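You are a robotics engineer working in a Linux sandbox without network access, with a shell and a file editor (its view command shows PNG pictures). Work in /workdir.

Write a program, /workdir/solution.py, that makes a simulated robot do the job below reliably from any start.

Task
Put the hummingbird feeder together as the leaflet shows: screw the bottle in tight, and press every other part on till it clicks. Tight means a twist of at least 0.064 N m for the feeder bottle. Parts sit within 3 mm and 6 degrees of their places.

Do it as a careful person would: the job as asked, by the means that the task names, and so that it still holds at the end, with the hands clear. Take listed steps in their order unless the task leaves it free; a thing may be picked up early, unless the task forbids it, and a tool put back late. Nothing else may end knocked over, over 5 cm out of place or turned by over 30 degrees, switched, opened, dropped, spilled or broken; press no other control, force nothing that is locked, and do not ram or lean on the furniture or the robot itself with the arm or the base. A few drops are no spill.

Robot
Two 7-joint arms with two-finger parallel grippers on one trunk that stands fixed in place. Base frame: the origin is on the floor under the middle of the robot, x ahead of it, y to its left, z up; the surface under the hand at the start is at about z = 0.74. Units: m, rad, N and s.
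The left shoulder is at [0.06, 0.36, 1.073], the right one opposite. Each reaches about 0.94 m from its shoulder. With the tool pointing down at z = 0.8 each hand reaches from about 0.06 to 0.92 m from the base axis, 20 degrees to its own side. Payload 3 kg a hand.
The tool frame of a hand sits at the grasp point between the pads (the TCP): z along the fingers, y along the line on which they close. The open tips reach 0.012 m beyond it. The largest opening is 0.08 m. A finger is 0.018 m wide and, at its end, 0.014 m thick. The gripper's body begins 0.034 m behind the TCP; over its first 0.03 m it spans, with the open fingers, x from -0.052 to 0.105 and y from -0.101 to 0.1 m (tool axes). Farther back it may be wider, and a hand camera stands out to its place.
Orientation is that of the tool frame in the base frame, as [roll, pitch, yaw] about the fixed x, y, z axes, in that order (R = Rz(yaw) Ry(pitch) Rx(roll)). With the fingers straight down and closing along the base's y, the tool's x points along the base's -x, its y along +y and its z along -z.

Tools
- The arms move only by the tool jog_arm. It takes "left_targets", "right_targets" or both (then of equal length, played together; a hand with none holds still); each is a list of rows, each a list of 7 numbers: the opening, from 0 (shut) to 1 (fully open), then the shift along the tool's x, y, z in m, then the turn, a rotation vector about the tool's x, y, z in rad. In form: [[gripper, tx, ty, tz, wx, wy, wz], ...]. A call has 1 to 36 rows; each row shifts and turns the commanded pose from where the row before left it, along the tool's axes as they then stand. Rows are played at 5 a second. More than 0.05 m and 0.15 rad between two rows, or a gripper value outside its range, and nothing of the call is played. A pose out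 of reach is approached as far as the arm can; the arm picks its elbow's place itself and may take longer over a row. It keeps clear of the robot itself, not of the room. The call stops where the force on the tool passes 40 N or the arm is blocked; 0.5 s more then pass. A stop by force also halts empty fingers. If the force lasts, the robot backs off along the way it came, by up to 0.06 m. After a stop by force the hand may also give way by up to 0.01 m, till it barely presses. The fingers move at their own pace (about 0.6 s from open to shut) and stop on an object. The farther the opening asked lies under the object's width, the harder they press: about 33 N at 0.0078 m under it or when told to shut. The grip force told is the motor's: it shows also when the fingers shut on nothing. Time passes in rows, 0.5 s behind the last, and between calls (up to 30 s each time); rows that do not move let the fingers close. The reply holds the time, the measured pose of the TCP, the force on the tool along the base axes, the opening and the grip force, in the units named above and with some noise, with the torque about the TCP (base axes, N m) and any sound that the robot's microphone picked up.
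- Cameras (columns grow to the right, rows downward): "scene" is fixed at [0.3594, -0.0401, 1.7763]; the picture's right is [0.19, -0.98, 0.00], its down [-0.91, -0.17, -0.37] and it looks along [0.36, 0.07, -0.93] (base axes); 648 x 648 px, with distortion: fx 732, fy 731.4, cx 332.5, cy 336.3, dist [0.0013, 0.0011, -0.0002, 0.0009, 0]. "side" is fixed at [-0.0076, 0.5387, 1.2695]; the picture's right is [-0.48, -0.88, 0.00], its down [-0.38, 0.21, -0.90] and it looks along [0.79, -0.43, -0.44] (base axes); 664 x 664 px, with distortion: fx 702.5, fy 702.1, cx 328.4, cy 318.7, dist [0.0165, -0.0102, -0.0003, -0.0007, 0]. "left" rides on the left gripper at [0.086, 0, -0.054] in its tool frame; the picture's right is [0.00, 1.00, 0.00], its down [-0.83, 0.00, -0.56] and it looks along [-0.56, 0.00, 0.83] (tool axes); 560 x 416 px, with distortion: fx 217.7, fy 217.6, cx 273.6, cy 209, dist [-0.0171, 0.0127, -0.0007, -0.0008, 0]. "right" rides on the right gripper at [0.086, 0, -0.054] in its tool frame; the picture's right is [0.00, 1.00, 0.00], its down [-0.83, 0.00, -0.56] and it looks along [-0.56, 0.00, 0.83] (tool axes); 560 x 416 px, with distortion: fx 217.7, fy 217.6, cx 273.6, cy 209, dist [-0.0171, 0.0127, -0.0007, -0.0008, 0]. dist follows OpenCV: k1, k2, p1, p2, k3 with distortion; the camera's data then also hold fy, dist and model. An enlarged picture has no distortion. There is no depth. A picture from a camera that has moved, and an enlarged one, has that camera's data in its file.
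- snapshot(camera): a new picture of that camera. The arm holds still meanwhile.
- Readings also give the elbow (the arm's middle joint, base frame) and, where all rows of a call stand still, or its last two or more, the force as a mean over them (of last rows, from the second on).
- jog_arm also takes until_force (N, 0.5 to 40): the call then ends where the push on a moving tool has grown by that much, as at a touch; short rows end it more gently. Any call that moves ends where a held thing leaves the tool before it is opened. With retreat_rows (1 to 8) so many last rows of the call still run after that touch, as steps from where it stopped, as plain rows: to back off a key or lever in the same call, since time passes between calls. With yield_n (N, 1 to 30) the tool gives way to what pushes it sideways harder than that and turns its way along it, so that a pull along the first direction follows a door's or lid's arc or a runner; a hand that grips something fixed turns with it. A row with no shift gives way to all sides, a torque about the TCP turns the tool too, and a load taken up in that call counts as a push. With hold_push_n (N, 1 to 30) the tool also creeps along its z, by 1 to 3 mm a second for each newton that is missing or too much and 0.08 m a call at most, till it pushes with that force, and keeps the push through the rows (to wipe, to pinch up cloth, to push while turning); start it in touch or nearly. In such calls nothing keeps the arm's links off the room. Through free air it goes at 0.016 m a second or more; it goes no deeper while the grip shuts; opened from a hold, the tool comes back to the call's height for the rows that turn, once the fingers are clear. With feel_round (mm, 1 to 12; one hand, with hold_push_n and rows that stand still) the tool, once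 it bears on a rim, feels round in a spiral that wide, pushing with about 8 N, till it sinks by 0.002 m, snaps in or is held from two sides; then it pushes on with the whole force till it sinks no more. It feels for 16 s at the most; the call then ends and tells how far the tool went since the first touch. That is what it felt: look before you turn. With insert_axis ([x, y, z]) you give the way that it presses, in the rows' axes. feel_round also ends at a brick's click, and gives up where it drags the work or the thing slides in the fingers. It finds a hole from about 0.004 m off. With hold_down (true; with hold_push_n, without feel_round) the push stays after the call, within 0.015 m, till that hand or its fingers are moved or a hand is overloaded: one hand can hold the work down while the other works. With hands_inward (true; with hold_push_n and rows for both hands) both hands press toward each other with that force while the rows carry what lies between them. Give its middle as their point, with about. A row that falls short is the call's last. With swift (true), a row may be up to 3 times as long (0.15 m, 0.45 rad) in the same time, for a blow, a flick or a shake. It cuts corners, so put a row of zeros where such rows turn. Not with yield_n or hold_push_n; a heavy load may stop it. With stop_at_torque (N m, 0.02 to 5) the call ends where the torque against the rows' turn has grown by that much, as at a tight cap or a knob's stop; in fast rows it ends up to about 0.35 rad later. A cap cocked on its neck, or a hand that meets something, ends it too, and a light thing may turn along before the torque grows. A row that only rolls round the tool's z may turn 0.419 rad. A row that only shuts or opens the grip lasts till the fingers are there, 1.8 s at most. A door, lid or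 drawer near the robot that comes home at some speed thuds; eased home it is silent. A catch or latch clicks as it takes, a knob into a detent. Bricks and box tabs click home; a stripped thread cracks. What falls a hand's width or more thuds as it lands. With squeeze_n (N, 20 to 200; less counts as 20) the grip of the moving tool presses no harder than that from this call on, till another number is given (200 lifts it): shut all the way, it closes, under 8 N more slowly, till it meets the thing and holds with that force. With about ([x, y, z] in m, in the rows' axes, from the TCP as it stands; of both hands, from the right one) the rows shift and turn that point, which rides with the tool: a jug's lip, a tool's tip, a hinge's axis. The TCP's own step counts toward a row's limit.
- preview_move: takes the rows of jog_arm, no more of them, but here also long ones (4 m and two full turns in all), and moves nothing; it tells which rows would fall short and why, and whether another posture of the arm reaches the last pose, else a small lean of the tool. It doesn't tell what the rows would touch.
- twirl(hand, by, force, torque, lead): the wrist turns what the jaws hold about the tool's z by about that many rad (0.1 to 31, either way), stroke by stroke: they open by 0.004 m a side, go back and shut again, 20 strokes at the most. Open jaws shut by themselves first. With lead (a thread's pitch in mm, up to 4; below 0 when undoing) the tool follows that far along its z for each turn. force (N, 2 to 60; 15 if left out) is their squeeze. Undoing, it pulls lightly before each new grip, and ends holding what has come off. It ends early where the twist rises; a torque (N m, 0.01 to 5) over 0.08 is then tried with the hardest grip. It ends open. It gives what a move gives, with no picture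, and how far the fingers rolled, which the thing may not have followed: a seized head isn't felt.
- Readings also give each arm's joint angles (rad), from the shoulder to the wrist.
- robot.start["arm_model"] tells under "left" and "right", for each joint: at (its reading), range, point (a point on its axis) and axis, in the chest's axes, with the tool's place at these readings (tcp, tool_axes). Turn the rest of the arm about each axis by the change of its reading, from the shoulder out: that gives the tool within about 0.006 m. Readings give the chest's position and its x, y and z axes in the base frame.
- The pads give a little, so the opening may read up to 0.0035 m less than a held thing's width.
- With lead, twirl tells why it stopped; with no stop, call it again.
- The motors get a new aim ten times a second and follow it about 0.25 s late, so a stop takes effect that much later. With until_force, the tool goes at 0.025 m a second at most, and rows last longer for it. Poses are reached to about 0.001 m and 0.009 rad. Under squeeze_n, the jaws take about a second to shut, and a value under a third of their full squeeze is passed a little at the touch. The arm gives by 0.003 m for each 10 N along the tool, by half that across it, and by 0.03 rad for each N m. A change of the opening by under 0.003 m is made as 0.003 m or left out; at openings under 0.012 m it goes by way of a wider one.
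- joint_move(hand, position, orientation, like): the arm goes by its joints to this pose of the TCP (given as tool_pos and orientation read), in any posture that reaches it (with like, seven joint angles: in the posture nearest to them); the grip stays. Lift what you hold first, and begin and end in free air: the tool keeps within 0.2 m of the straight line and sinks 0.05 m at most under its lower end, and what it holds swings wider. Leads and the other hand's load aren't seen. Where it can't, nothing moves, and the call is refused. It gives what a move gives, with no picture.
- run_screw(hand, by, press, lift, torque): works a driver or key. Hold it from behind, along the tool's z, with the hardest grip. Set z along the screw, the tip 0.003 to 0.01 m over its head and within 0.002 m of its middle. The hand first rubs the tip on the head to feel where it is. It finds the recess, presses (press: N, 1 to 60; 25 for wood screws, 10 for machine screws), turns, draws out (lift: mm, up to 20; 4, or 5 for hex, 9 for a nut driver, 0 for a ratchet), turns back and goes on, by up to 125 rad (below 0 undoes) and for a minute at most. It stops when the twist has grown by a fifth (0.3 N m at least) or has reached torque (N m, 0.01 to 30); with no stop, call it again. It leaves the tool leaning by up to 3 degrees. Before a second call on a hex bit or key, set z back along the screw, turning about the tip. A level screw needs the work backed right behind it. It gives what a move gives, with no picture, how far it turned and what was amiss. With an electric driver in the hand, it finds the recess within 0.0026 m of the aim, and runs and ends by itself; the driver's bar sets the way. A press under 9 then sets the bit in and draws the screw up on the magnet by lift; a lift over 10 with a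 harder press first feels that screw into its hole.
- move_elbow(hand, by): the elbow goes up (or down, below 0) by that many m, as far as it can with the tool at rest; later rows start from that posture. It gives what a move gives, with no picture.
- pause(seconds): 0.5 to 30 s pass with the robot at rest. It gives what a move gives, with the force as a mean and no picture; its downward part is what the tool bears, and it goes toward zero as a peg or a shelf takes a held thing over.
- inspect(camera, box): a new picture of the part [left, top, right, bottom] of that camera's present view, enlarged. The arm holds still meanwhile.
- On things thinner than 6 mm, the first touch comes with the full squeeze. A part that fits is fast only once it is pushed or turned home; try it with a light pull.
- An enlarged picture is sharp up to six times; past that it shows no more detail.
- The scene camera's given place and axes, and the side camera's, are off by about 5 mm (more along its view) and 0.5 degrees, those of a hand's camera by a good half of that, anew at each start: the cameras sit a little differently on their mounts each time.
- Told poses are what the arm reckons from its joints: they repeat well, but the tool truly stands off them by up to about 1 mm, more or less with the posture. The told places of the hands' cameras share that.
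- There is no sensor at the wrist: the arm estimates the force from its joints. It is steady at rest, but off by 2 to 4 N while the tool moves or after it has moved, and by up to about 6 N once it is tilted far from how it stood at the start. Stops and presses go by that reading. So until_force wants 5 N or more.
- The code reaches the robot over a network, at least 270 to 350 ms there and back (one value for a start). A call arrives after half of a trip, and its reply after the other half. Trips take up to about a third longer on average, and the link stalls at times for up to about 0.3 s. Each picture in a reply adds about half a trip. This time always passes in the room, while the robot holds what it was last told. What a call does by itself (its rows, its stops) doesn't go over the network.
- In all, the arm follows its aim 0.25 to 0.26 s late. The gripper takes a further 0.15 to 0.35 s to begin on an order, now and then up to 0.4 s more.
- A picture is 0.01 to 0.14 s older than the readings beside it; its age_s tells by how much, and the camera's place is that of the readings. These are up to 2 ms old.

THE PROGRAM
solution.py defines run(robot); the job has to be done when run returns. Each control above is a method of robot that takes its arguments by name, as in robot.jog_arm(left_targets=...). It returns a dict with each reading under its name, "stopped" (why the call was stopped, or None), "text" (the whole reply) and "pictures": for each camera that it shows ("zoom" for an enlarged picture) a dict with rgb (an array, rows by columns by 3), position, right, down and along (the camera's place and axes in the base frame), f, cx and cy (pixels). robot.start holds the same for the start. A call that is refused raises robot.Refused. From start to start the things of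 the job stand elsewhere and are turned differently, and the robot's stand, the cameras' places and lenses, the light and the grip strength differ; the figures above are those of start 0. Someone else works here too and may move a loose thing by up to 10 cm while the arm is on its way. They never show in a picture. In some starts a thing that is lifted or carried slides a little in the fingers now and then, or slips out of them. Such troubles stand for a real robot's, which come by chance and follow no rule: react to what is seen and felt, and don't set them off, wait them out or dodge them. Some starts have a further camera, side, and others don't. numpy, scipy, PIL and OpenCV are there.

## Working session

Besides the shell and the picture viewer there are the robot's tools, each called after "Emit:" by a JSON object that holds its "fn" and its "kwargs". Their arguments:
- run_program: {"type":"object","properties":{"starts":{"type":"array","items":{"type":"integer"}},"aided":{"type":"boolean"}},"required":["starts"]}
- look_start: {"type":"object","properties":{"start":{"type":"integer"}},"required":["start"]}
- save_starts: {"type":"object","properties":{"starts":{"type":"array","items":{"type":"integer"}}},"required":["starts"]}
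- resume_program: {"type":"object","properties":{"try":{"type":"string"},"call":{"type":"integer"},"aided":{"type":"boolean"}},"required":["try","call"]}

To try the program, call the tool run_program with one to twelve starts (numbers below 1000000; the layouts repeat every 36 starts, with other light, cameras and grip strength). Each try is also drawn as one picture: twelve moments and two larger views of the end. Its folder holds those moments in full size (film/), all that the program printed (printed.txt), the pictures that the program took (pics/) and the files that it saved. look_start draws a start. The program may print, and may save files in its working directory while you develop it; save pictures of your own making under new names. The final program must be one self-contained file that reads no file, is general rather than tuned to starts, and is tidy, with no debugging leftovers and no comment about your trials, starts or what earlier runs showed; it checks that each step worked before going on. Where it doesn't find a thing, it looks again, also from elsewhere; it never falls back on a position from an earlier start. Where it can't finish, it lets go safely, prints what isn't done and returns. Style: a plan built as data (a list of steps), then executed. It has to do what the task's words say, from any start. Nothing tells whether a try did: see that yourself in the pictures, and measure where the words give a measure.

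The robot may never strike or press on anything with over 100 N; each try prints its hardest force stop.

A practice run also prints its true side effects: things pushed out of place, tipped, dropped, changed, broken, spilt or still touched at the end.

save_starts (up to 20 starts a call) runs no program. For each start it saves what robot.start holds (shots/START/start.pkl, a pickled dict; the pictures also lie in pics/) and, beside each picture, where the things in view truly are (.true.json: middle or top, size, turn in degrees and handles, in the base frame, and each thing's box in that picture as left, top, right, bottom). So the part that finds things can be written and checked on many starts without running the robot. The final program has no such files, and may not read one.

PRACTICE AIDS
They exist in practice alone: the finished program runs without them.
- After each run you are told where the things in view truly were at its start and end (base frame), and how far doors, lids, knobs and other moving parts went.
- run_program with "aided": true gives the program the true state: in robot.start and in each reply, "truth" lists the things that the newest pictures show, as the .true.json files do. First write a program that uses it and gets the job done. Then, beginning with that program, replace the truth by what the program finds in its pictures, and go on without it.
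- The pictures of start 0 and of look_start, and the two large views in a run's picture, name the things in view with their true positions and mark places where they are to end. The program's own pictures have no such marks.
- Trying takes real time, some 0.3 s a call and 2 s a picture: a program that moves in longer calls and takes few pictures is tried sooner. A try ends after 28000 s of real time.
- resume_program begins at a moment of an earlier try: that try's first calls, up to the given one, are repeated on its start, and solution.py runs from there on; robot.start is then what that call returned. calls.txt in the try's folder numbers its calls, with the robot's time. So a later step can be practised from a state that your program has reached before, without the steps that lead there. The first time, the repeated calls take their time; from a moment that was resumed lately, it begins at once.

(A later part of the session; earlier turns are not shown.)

View /tmp/m0.png

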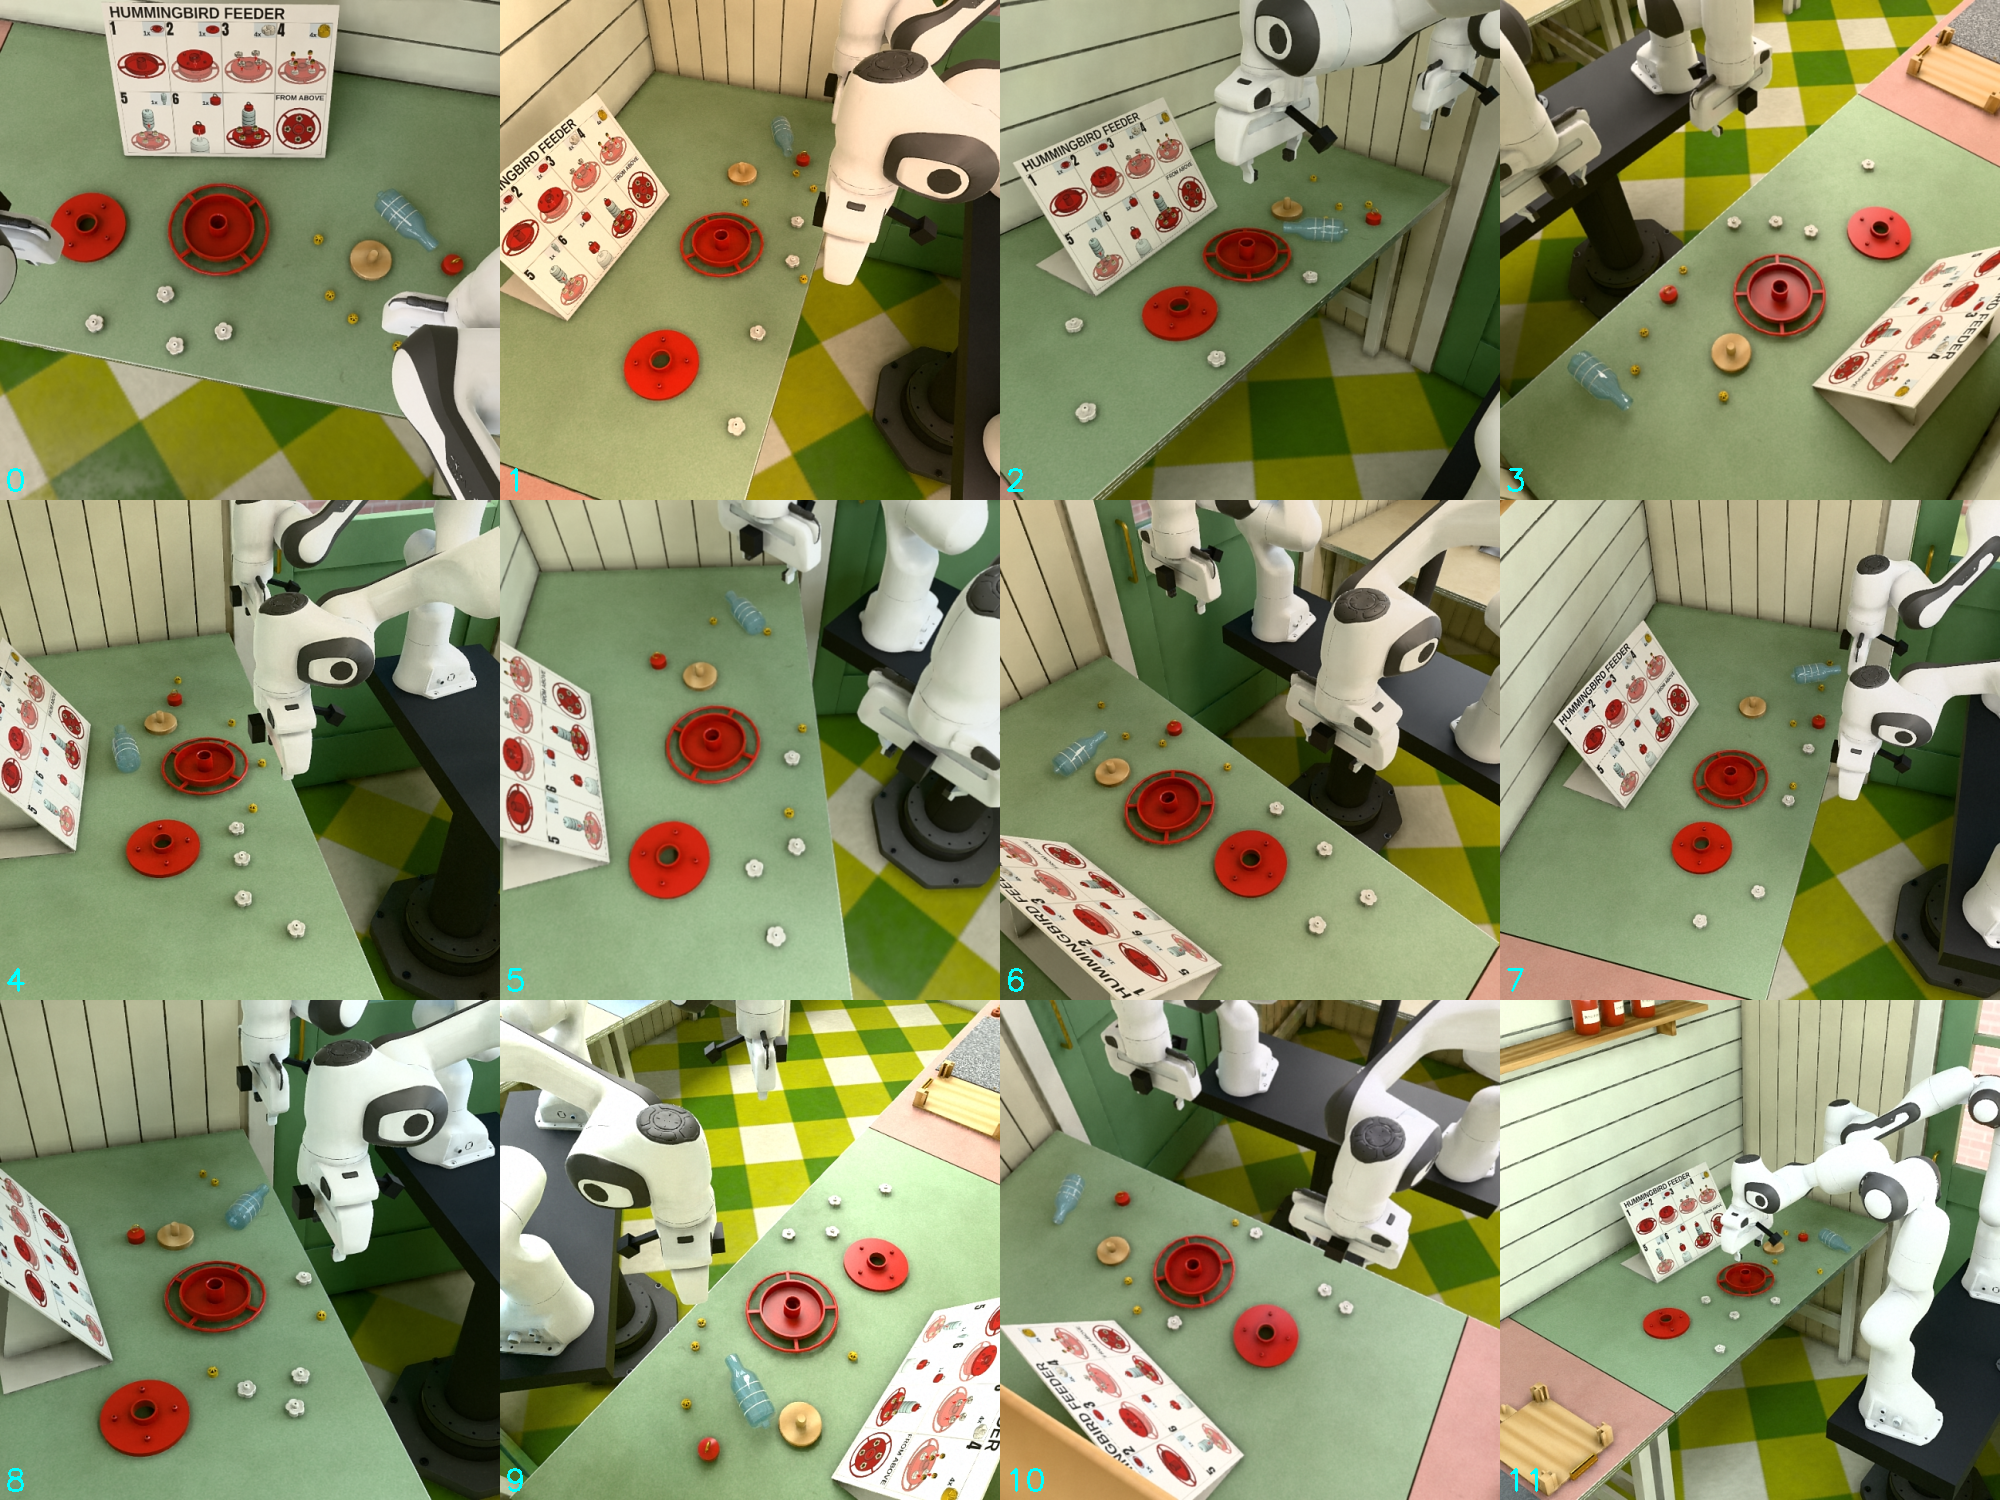

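```bash
cd /workdir; cat > /tmp/lay.py <<'E'
import pickle,json,glob,numpy as np,cv2
ims=[]
for s in range(36):
    d=pickle.load(open(f'shots/{s}/start.pkl','rb'))
    T={}
    for f in glob.glob(f'shots/{s}/pics/*.true.json'):
        for t in json.load(open(f))['things']:
            T[(t['name'],tuple(t['centre']))]=t
    im=np.full((250,330,3),255,np.uint8)
    k=220
    P=lambda x,y:(int(165-y*k-0*k),int(245-x*k))
    for t in T.values():
        c=t['centre']; n=t['name']
        col={'bee guard':(0,180,220),'feeder flower':(120,120,120),'feeder cover':(0,0,255),'nectar dish':(0,0,140),'hanger cap':(255,0,255),'draining peg':(80,150,200),'feeder bottle':(255,100,0)}.get(n,(0,255,0))
        if n=='feeder bottle':
            a=np.radians(t['yaw']); 
            u=np.array([np.cos(a),np.sin(a)])*.05
            cv2.line(im,P(c[0]-u[0],c[1]-u[1]),P(c[0]+u[0],c[1]+u[1]),col,12)
        else: cv2.circle(im,P(*c[:2]),max(2,int(t['size'][0]/2*k)),col,-1)
    for h,y in (('left',.36),('right',-.36)):
        cv2.circle(im,P(.06,y),4,(0,0,0),-1); cv2.circle(im,P(.06,y),int(.8*k),(200,200,200),1)
        cv2.drawMarker(im,P(*d[h+'_tool_pos'][:2]),(0,0,0),0,6)
    cv2.putText(im,f'{s} n={len(T)}',(5,20),0,.6,(0,0,0),1)
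    cv2.rectangle(im,(0,0),(329,249),(0,0,0))
    ims.append(im)
    print(s,len(T),sorted(set(t['name'] for t in T.values())-{'bee guard','feeder flower','feeder cover','nectar dish','hanger cap','draining peg','feeder bottle'}),set((t['name'],tuple(t['size']),t['tilt']) for t in T.values() if t['name'] in('feeder bottle','nectar dish')), np.round(d['left_orientation'],2), np.round(d['right_orientation'],2))
cv2.imwrite('/tmp/lay.png',np.vstack([np.hstack(ims[i*6:i*6+6]) for i in range(6)]))
E
python3 /tmp/lay.py
cat > solution.py <<'E'
def run(robot):
    for box in ([130,0,440,210],[135,25,290,120],[285,25,440,120],[150,115,290,205],[285,115,430,205],[210,230,360,365],[55,240,175,350],[190,360,240,410],[400,290,450,340],[440,230,610,375],[560,320,610,370]):
        r=robot.inspect(camera='scene',box=box)
    for box in ([90,385,220,480],[240,320,390,410],[240,470,300,530],[420,255,570,375],[495,340,545,380]):
        r=robot.inspect(camera='side',box=box)
    print(r['text'])
    print({k:(v.shape if hasattr(v,'shape') and v.ndim>1 else v) for k,v in r['pictures']['zoom'].items()})
E
```

```text
0 13 [] {('feeder bottle', (0.056, 0.056, 0.153), 90), ('nectar dish', (0.203, 0.203, 0.042), 0)} [3.14 0.   3.14] [ 3.14  0.   -3.14]
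1 13 [] {('feeder bottle', (0.056, 0.056, 0.153), 90), ('nectar dish', (0.203, 0.203, 0.042), 0)} [-3.14  0.   -3.14] [3.14 0.   3.14]
2 13 [] {('feeder bottle', (0.056, 0.056, 0.153), 90), ('nectar dish', (0.203, 0.203, 0.042), 0)} [-3.14  0.    3.14] [3.14 0.   3.14]
3 13 [] {('feeder bottle', (0.056, 0.056, 0.153), 90), ('nectar dish', (0.203, 0.203, 0.042), 0)} [-3.14  0.   -3.14] [3.14 0.   3.14]
4 13 [] {('feeder bottle', (0.056, 0.056, 0.153), 90), ('nectar dish', (0.203, 0.203, 0.042), 0)} [-3.14  0.   -3.14] [-3.14  0.   -3.14]
5 13 [] {('feeder bottle', (0.056, 0.056, 0.153), 90), ('nectar dish', (0.203, 0.203, 0.042), 0)} [ 3.14  0.   -3.14] [-3.14  0.   -3.14]
6 13 [] {('feeder bottle', (0.056, 0.056, 0.153), 90), ('nectar dish', (0.203, 0.203, 0.042), 0)} [3.14 0.   3.14] [-3.14  0.    3.14]
7 13 [] {('feeder bottle', (0.056, 0.056, 0.153), 90), ('nectar dish', (0.203, 0.203, 0.042), 0)} [3.14 0.   3.14] [-3.14  0.   -3.14]
8 13 [] {('feeder bottle', (0.056, 0.056, 0.153), 90), ('nectar dish', (0.203, 0.203, 0.042), 0)} [3.14 0.   3.14] [-3.14  0.   -3.14]
9 13 [] {('feeder bottle', (0.056, 0.056, 0.153), 90), ('nectar dish', (0.203, 0.203, 0.042), 0)} [-3.14  0.   -3.14] [-3.14  0.   -3.14]
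10 13 [] {('feeder bottle', (0.056, 0.056, 0.153), 90), ('nectar dish', (0.203, 0.203, 0.042), 0)} [-3.14  0.   -3.14] [ 3.14 -0.   -3.14]
11 13 [] {('feeder bottle', (0.056, 0.056, 0.153), 90), ('nectar dish', (0.203, 0.203, 0.042), 0)} [-3.14  0.    3.14] [-3.14  0.    3.14]
12 13 [] {('feeder bottle', (0.056, 0.056, 0.153), 90), ('nectar dish', (0.203, 0.203, 0.042), 0)} [ 3.14  0.   -3.14] [-3.14 -0.   -3.14]
13 13 [] {('feeder bottle', (0.056, 0.056, 0.153), 90), ('nectar dish', (0.203, 0.203, 0.042), 0)} [ 3.14 -0.    3.14] [-3.14  0.    3.14]
14 13 [] {('feeder bottle', (0.056, 0.056, 0.153), 90), ('nectar dish', (0.203, 0.203, 0.042), 0)} [3.14 0.   3.14] [ 3.14  0.   -3.14]
15 13 [] {('feeder bottle', (0.056, 0.056, 0.153), 90), ('nectar dish', (0.203, 0.203, 0.042), 0)} [-3.14  0.    3.14] [3.14 0.   3.14]
16 13 [] {('feeder bottle', (0.056, 0.056, 0.153), 90), ('nectar dish', (0.203, 0.203, 0.042), 0)} [ 3.14  0.   -3.14] [3.14 0.   3.14]
17 13 [] {('feeder bottle', (0.056, 0.056, 0.153), 90), ('nectar dish', (0.203, 0.203, 0.042), 0)} [3.14 0.   3.14] [-3.14  0.    3.14]
18 13 [] {('feeder bottle', (0.056, 0.056, 0.153), 90), ('nectar dish', (0.203, 0.203, 0.042), 0)} [-3.14  0.   -3.14] [3.14 0.   3.14]
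19 13 [] {('feeder bottle', (0.056, 0.056, 0.153), 90), ('nectar dish', (0.203, 0.203, 0.042), 0)} [ 3.14 -0.   -3.14] [3.14 0.   3.14]
20 13 [] {('feeder bottle', (0.056, 0.056, 0.153), 90), ('nectar dish', (0.203, 0.203, 0.042), 0)} [ 3.14  0.   -3.14] [-3.14  0.    3.14]
21 13 [] {('feeder bottle', (0.056, 0.056, 0.153), 90), ('nectar dish', (0.203, 0.203, 0.042), 0)} [3.14 0.   3.14] [3.14 0.   3.14]
22 13 [] {('feeder bottle', (0.056, 0.056, 0.153), 90), ('nectar dish', (0.203, 0.203, 0.042), 0)} [-3.14  0.   -3.14] [-3.14  0.    3.14]
23 13 [] {('feeder bottle', (0.056, 0.056, 0.153), 90), ('nectar dish', (0.203, 0.203, 0.042), 0)} [3.14 0.   3.14] [ 3.14 -0.   -3.14]
24 13 [] {('feeder bottle', (0.056, 0.056, 0.153), 90), ('nectar dish', (0.203, 0.203, 0.042), 0)} [ 3.14 -0.   -3.14] [-3.14  0.   -3.14]
25 13 [] {('feeder bottle', (0.056, 0.056, 0.153), 90), ('nectar dish', (0.203, 0.203, 0.042), 0)} [3.14 0.   3.14] [-3.14  0.   -3.14]
26 13 [] {('feeder bottle', (0.056, 0.056, 0.153), 90), ('nectar dish', (0.203, 0.203, 0.042), 0)} [3.14 0.   3.14] [-3.14  0.    3.14]
27 14 ['leaflet'] {('feeder bottle', (0.056, 0.056, 0.153), 90), ('nectar dish', (0.203, 0.203, 0.042), 0)} [ 3.14 -0.    3.14] [-3.14  0.    3.14]
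28 13 [] {('feeder bottle', (0.056, 0.056, 0.153), 90), ('nectar dish', (0.203, 0.203, 0.042), 0)} [3.14 0.   3.14] [ 3.14  0.   -3.14]
29 13 [] {('feeder bottle', (0.056, 0.056, 0.153), 90), ('nectar dish', (0.203, 0.203, 0.042), 0)} [-3.14  0.   -3.14] [3.14 0.   3.14]
30 13 [] {('feeder bottle', (0.056, 0.056, 0.153), 90), ('nectar dish', (0.203, 0.203, 0.042), 0)} [-3.14  0.    3.14] [-3.14  0.   -3.14]
31 13 [] {('feeder bottle', (0.056, 0.056, 0.153), 90), ('nectar dish', (0.203, 0.203, 0.042), 0)} [-3.14  0.    3.14] [ 3.14  0.   -3.14]
32 13 [] {('feeder bottle', (0.056, 0.056, 0.153), 90), ('nectar dish', (0.203, 0.203, 0.042), 0)} [ 3.14  0.   -3.14] [-3.14  0.   -3.14]
33 13 [] {('feeder bottle', (0.056, 0.056, 0.153), 90), ('nectar dish', (0.203, 0.203, 0.042), 0)} [3.14 0.   3.14] [3.14 0.   3.14]
34 12 [] {('feeder bottle', (0.056, 0.056, 0.153), 90), ('nectar dish', (0.203, 0.203, 0.042), 0)} [3.14 0.   3.14] [-3.14  0.    3.14]
35 14 ['leaflet'] {('feeder bottle', (0.056, 0.056, 0.153), 90), ('nectar dish', (0.203, 0.203, 0.042), 0)} [3.14 0.   3.14] [-3.14  0.    3.14]
```

View /tmp/lay.png

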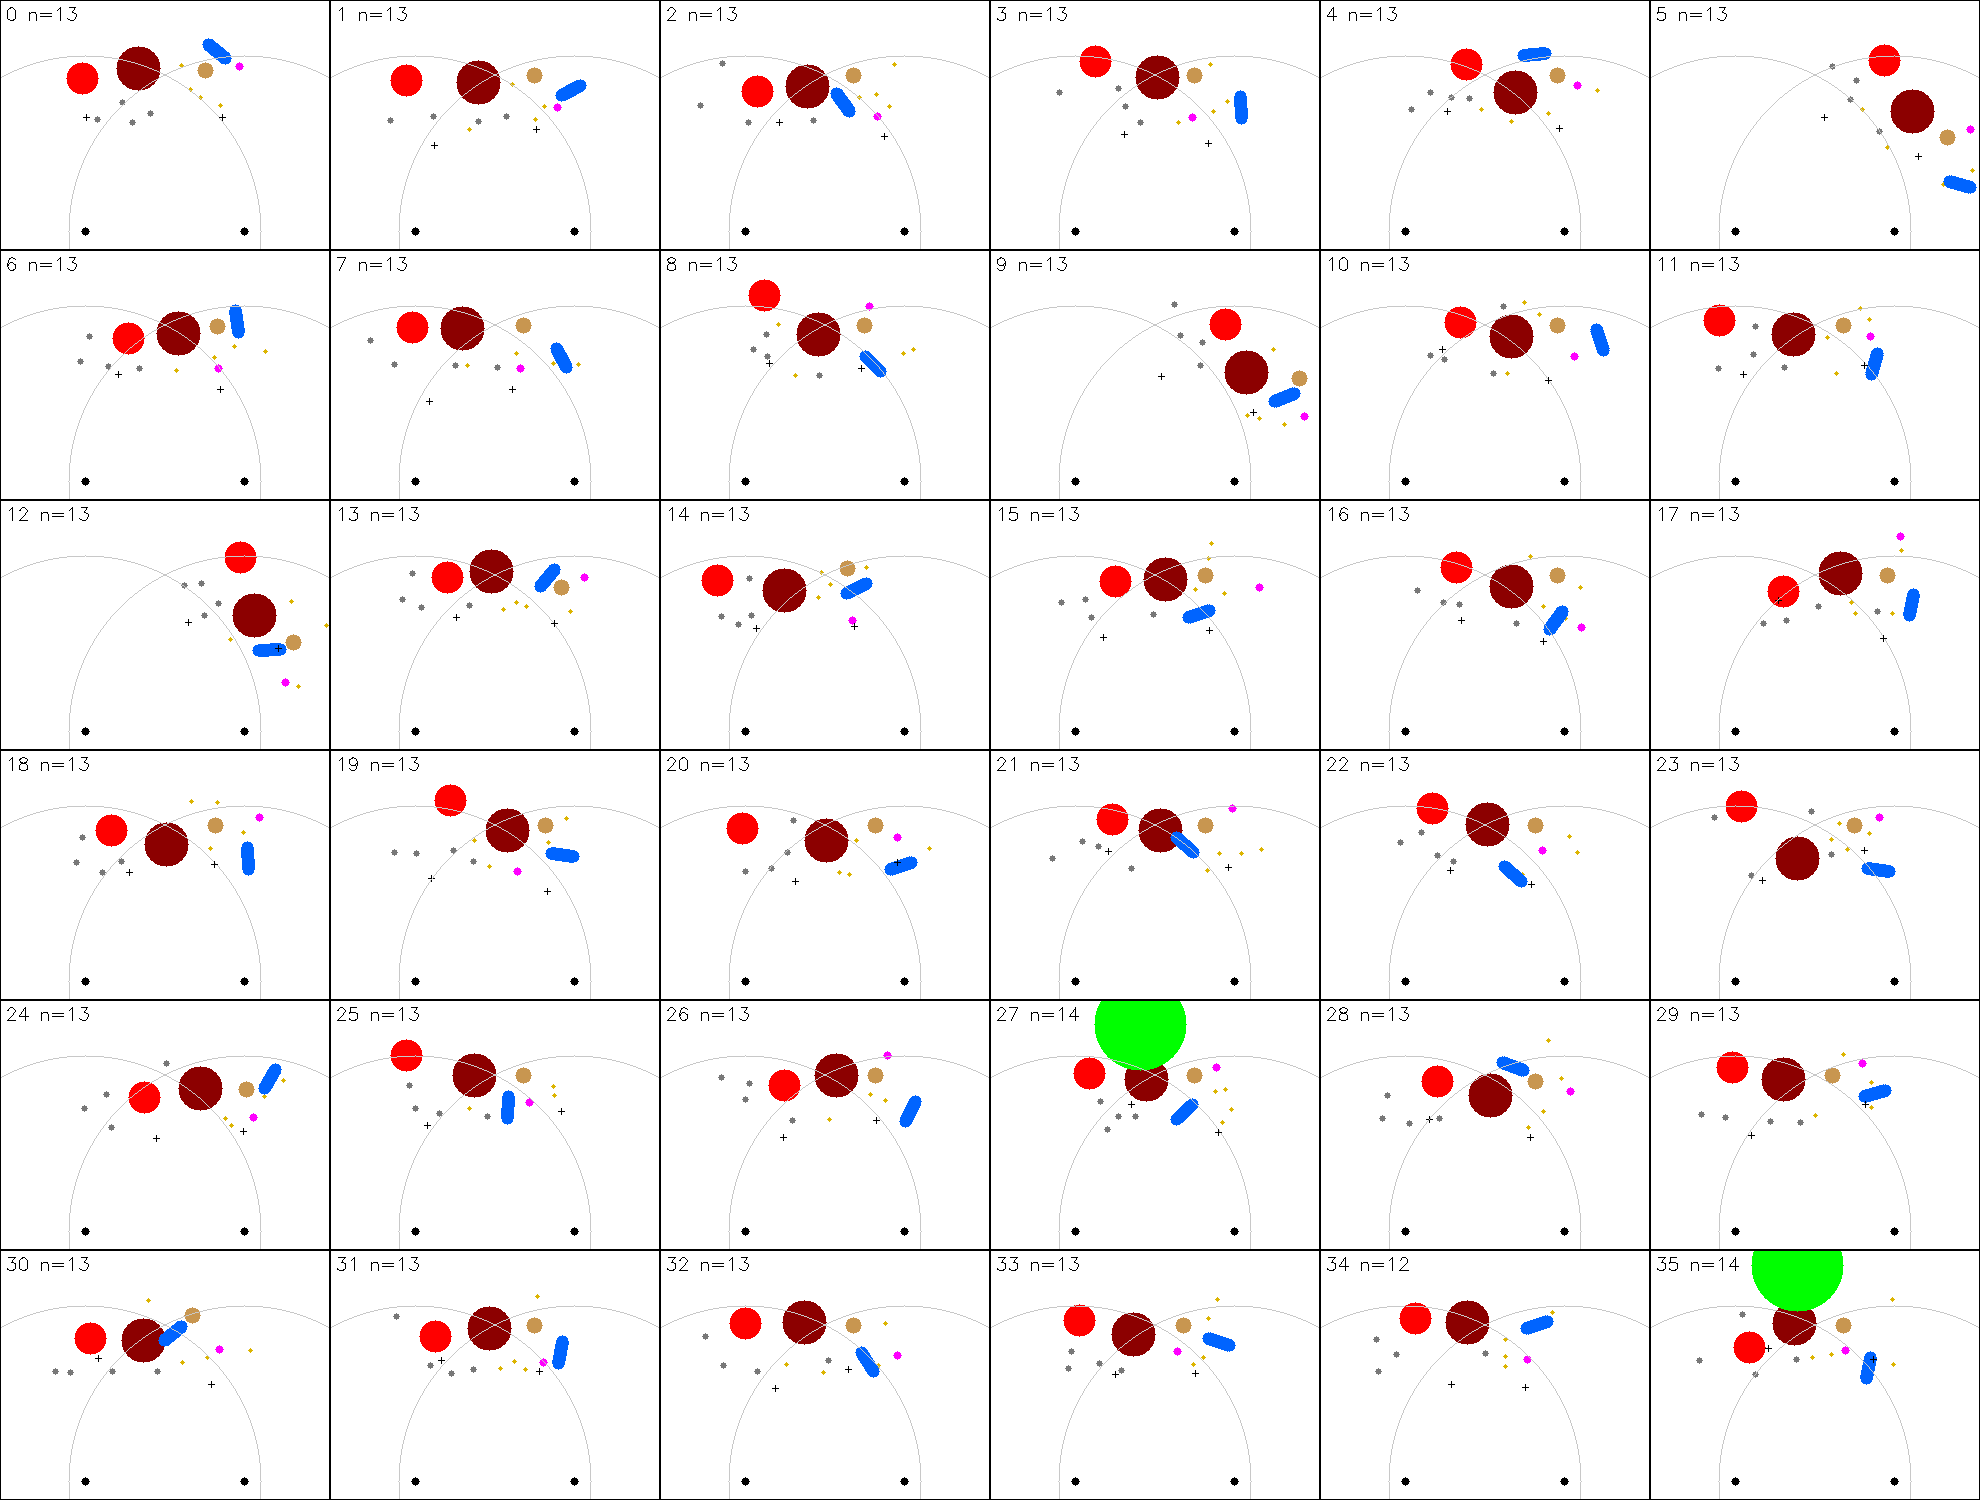

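Emit:
{"fn": "run_program", "kwargs": {"starts": [0], "aided": true}}

```text
start 0: the program ran to its end; ended at 9 s after 16 calls; force stops 0; side effects: none; picture: runs/003_start0/film.png
truly, at the start (base frame, m): nectar dish middle [0.801, 0.121, 0.761], turned -84.0 degrees; feeder cover middle [0.757, 0.376, 0.752], turned 157.0 degrees; feeder flower middle [0.569, 0.306, 0.749], turned -42.0 degrees; bee guard middle [0.707, -0.115, 0.748], turned 33.0 degrees; feeder flower middle [0.599, 0.068, 0.749], turned 163.0 degrees; bee guard middle [0.633, -0.251, 0.748], turned -55.0 degrees; feeder flower middle [0.649, 0.191, 0.749], turned 52.0 degrees; bee guard middle [0.67, -0.163, 0.748], turned -17.0 degrees; feeder flower middle [0.556, 0.149, 0.749], turned -37.0 degrees; bee guard middle [0.817, -0.076, 0.748], turned 178.0 degrees; feeder bottle middle [0.88, -0.237, 0.768], turned -130.0 degrees; hanger cap middle [0.812, -0.337, 0.76], turned 121.0 degrees; draining peg middle [0.792, -0.182, 0.761], turned -72.0 degrees
truly, at the end (base frame, m): nectar dish middle [0.801, 0.121, 0.761], turned -84.0 degrees; feeder cover middle [0.757, 0.376, 0.752], turned 157.0 degrees; feeder flower middle [0.569, 0.306, 0.749], turned -42.0 degrees; bee guard middle [0.707, -0.115, 0.748], turned 33.0 degrees; feeder flower middle [0.599, 0.068, 0.749], turned 163.0 degrees; bee guard middle [0.633, -0.251, 0.748], turned -55.0 degrees; feeder flower middle [0.649, 0.191, 0.749], turned 52.0 degrees; bee guard middle [0.67, -0.163, 0.748], turned -17.0 degrees; feeder flower middle [0.556, 0.149, 0.749], turned -37.0 degrees; bee guard middle [0.817, -0.076, 0.748], turned 178.0 degrees; feeder bottle middle [0.88, -0.237,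 0.768], turned -130.0 degrees; hanger cap middle [0.812, -0.337, 0.76], turned 121.0 degrees; draining peg middle [0.792, -0.182, 0.761], turned -72.0 degrees
13.31 times; it has an f, cx and cy of its own
{'position': array([-0.0076,  0.5387,  1.2695]), 'right': array([-0.477 , -0.8789,  0.    ]), 'down': array([-0.3833,  0.208 , -0.8999]), 'along': array([ 0.7909, -0.4292, -0.4361]), 'f': 9347.1, 'cx': -2215.6, 'cy': -217.6, 'age_s': 0.062, 'rgb': (664, 664, 3)}
```

```bash
cd /workdir; ls runs/003_start0 runs/003_start0/pics; cat runs/003_start0/calls.txt | head; cat > /tmp/mont.py <<'E'
import sys,cv2,numpy as np
def mont(files,out,cols=3,h=500):
    ims=[]
    for f in files:
        im=cv2.imread(f) if isinstance(f,str) else f
        s=min(h/im.shape[0],h*1.35/im.shape[1]); im=cv2.resize(im,None,fx=s,fy=s,interpolation=cv2.INTER_AREA if s<1 else cv2.INTER_CUBIC)
        if isinstance(f,str): cv2.putText(im,f.split('/')[-1][:-4],(4,16),0,.5,(255,255,0),1)
        ims.append(im)
    W=max(i.shape[1] for i in ims);H=max(i.shape[0] for i in ims)
    rows=(len(ims)+cols-1)//cols
    M=np.zeros((rows*H,cols*W,3),np.uint8)
    for k,i in enumerate(ims): M[k//cols*H:k//cols*H+i.shape[0],k%cols*W:k%cols*W+i.shape[1]]=i
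    cv2.imwrite(out,M)
if __name__=='__main__': mont(sys.argv[4:],sys.argv[1],int(sys.argv[2]),int(sys.argv[3]))
E
mkdir -p tools; cp /tmp/mont.py tools/; F=($(ls runs/003_start0/pics/*zoom*.png)); python3 tools/mont.py /tmp/a.png 2 560 ${F[@]:1:4}; python3 tools/mont.py /tmp/b.png 4 400 ${F[@]:5:11}
```

```text
runs/003_start0:
calls.txt
film
film.png
pics
printed.txt
solution.py

runs/003_start0/pics:
000_left.json
000_left.png
000_right.json
000_right.png
000_scene.json
000_scene.png
000_side.json
000_side.png
001_zoom.json
001_zoom.png
002_zoom.json
002_zoom.png
003_zoom.json
003_zoom.png
004_zoom.json
004_zoom.png
005_zoom.json
005_zoom.png
006_zoom.json
006_zoom.png
007_zoom.json
007_zoom.png
008_zoom.json
008_zoom.png
009_zoom.json
009_zoom.png
010_zoom.json
010_zoom.png
012_zoom.json
012_zoom.png
013_zoom.json
013_zoom.png
014_zoom.json
014_zoom.png
015_zoom.json
015_zoom.png
016_zoom.json
016_zoom.png
017_zoom.json
017_zoom.png
1 0.2 s inspect
2 0.8 s inspect
3 1.3 s inspect
4 1.9 s inspect
5 2.4 s inspect
6 3.0 s inspect
7 3.6 s inspect
8 4.1 s inspect
9 4.7 s inspect
10 5.2 s inspect
```

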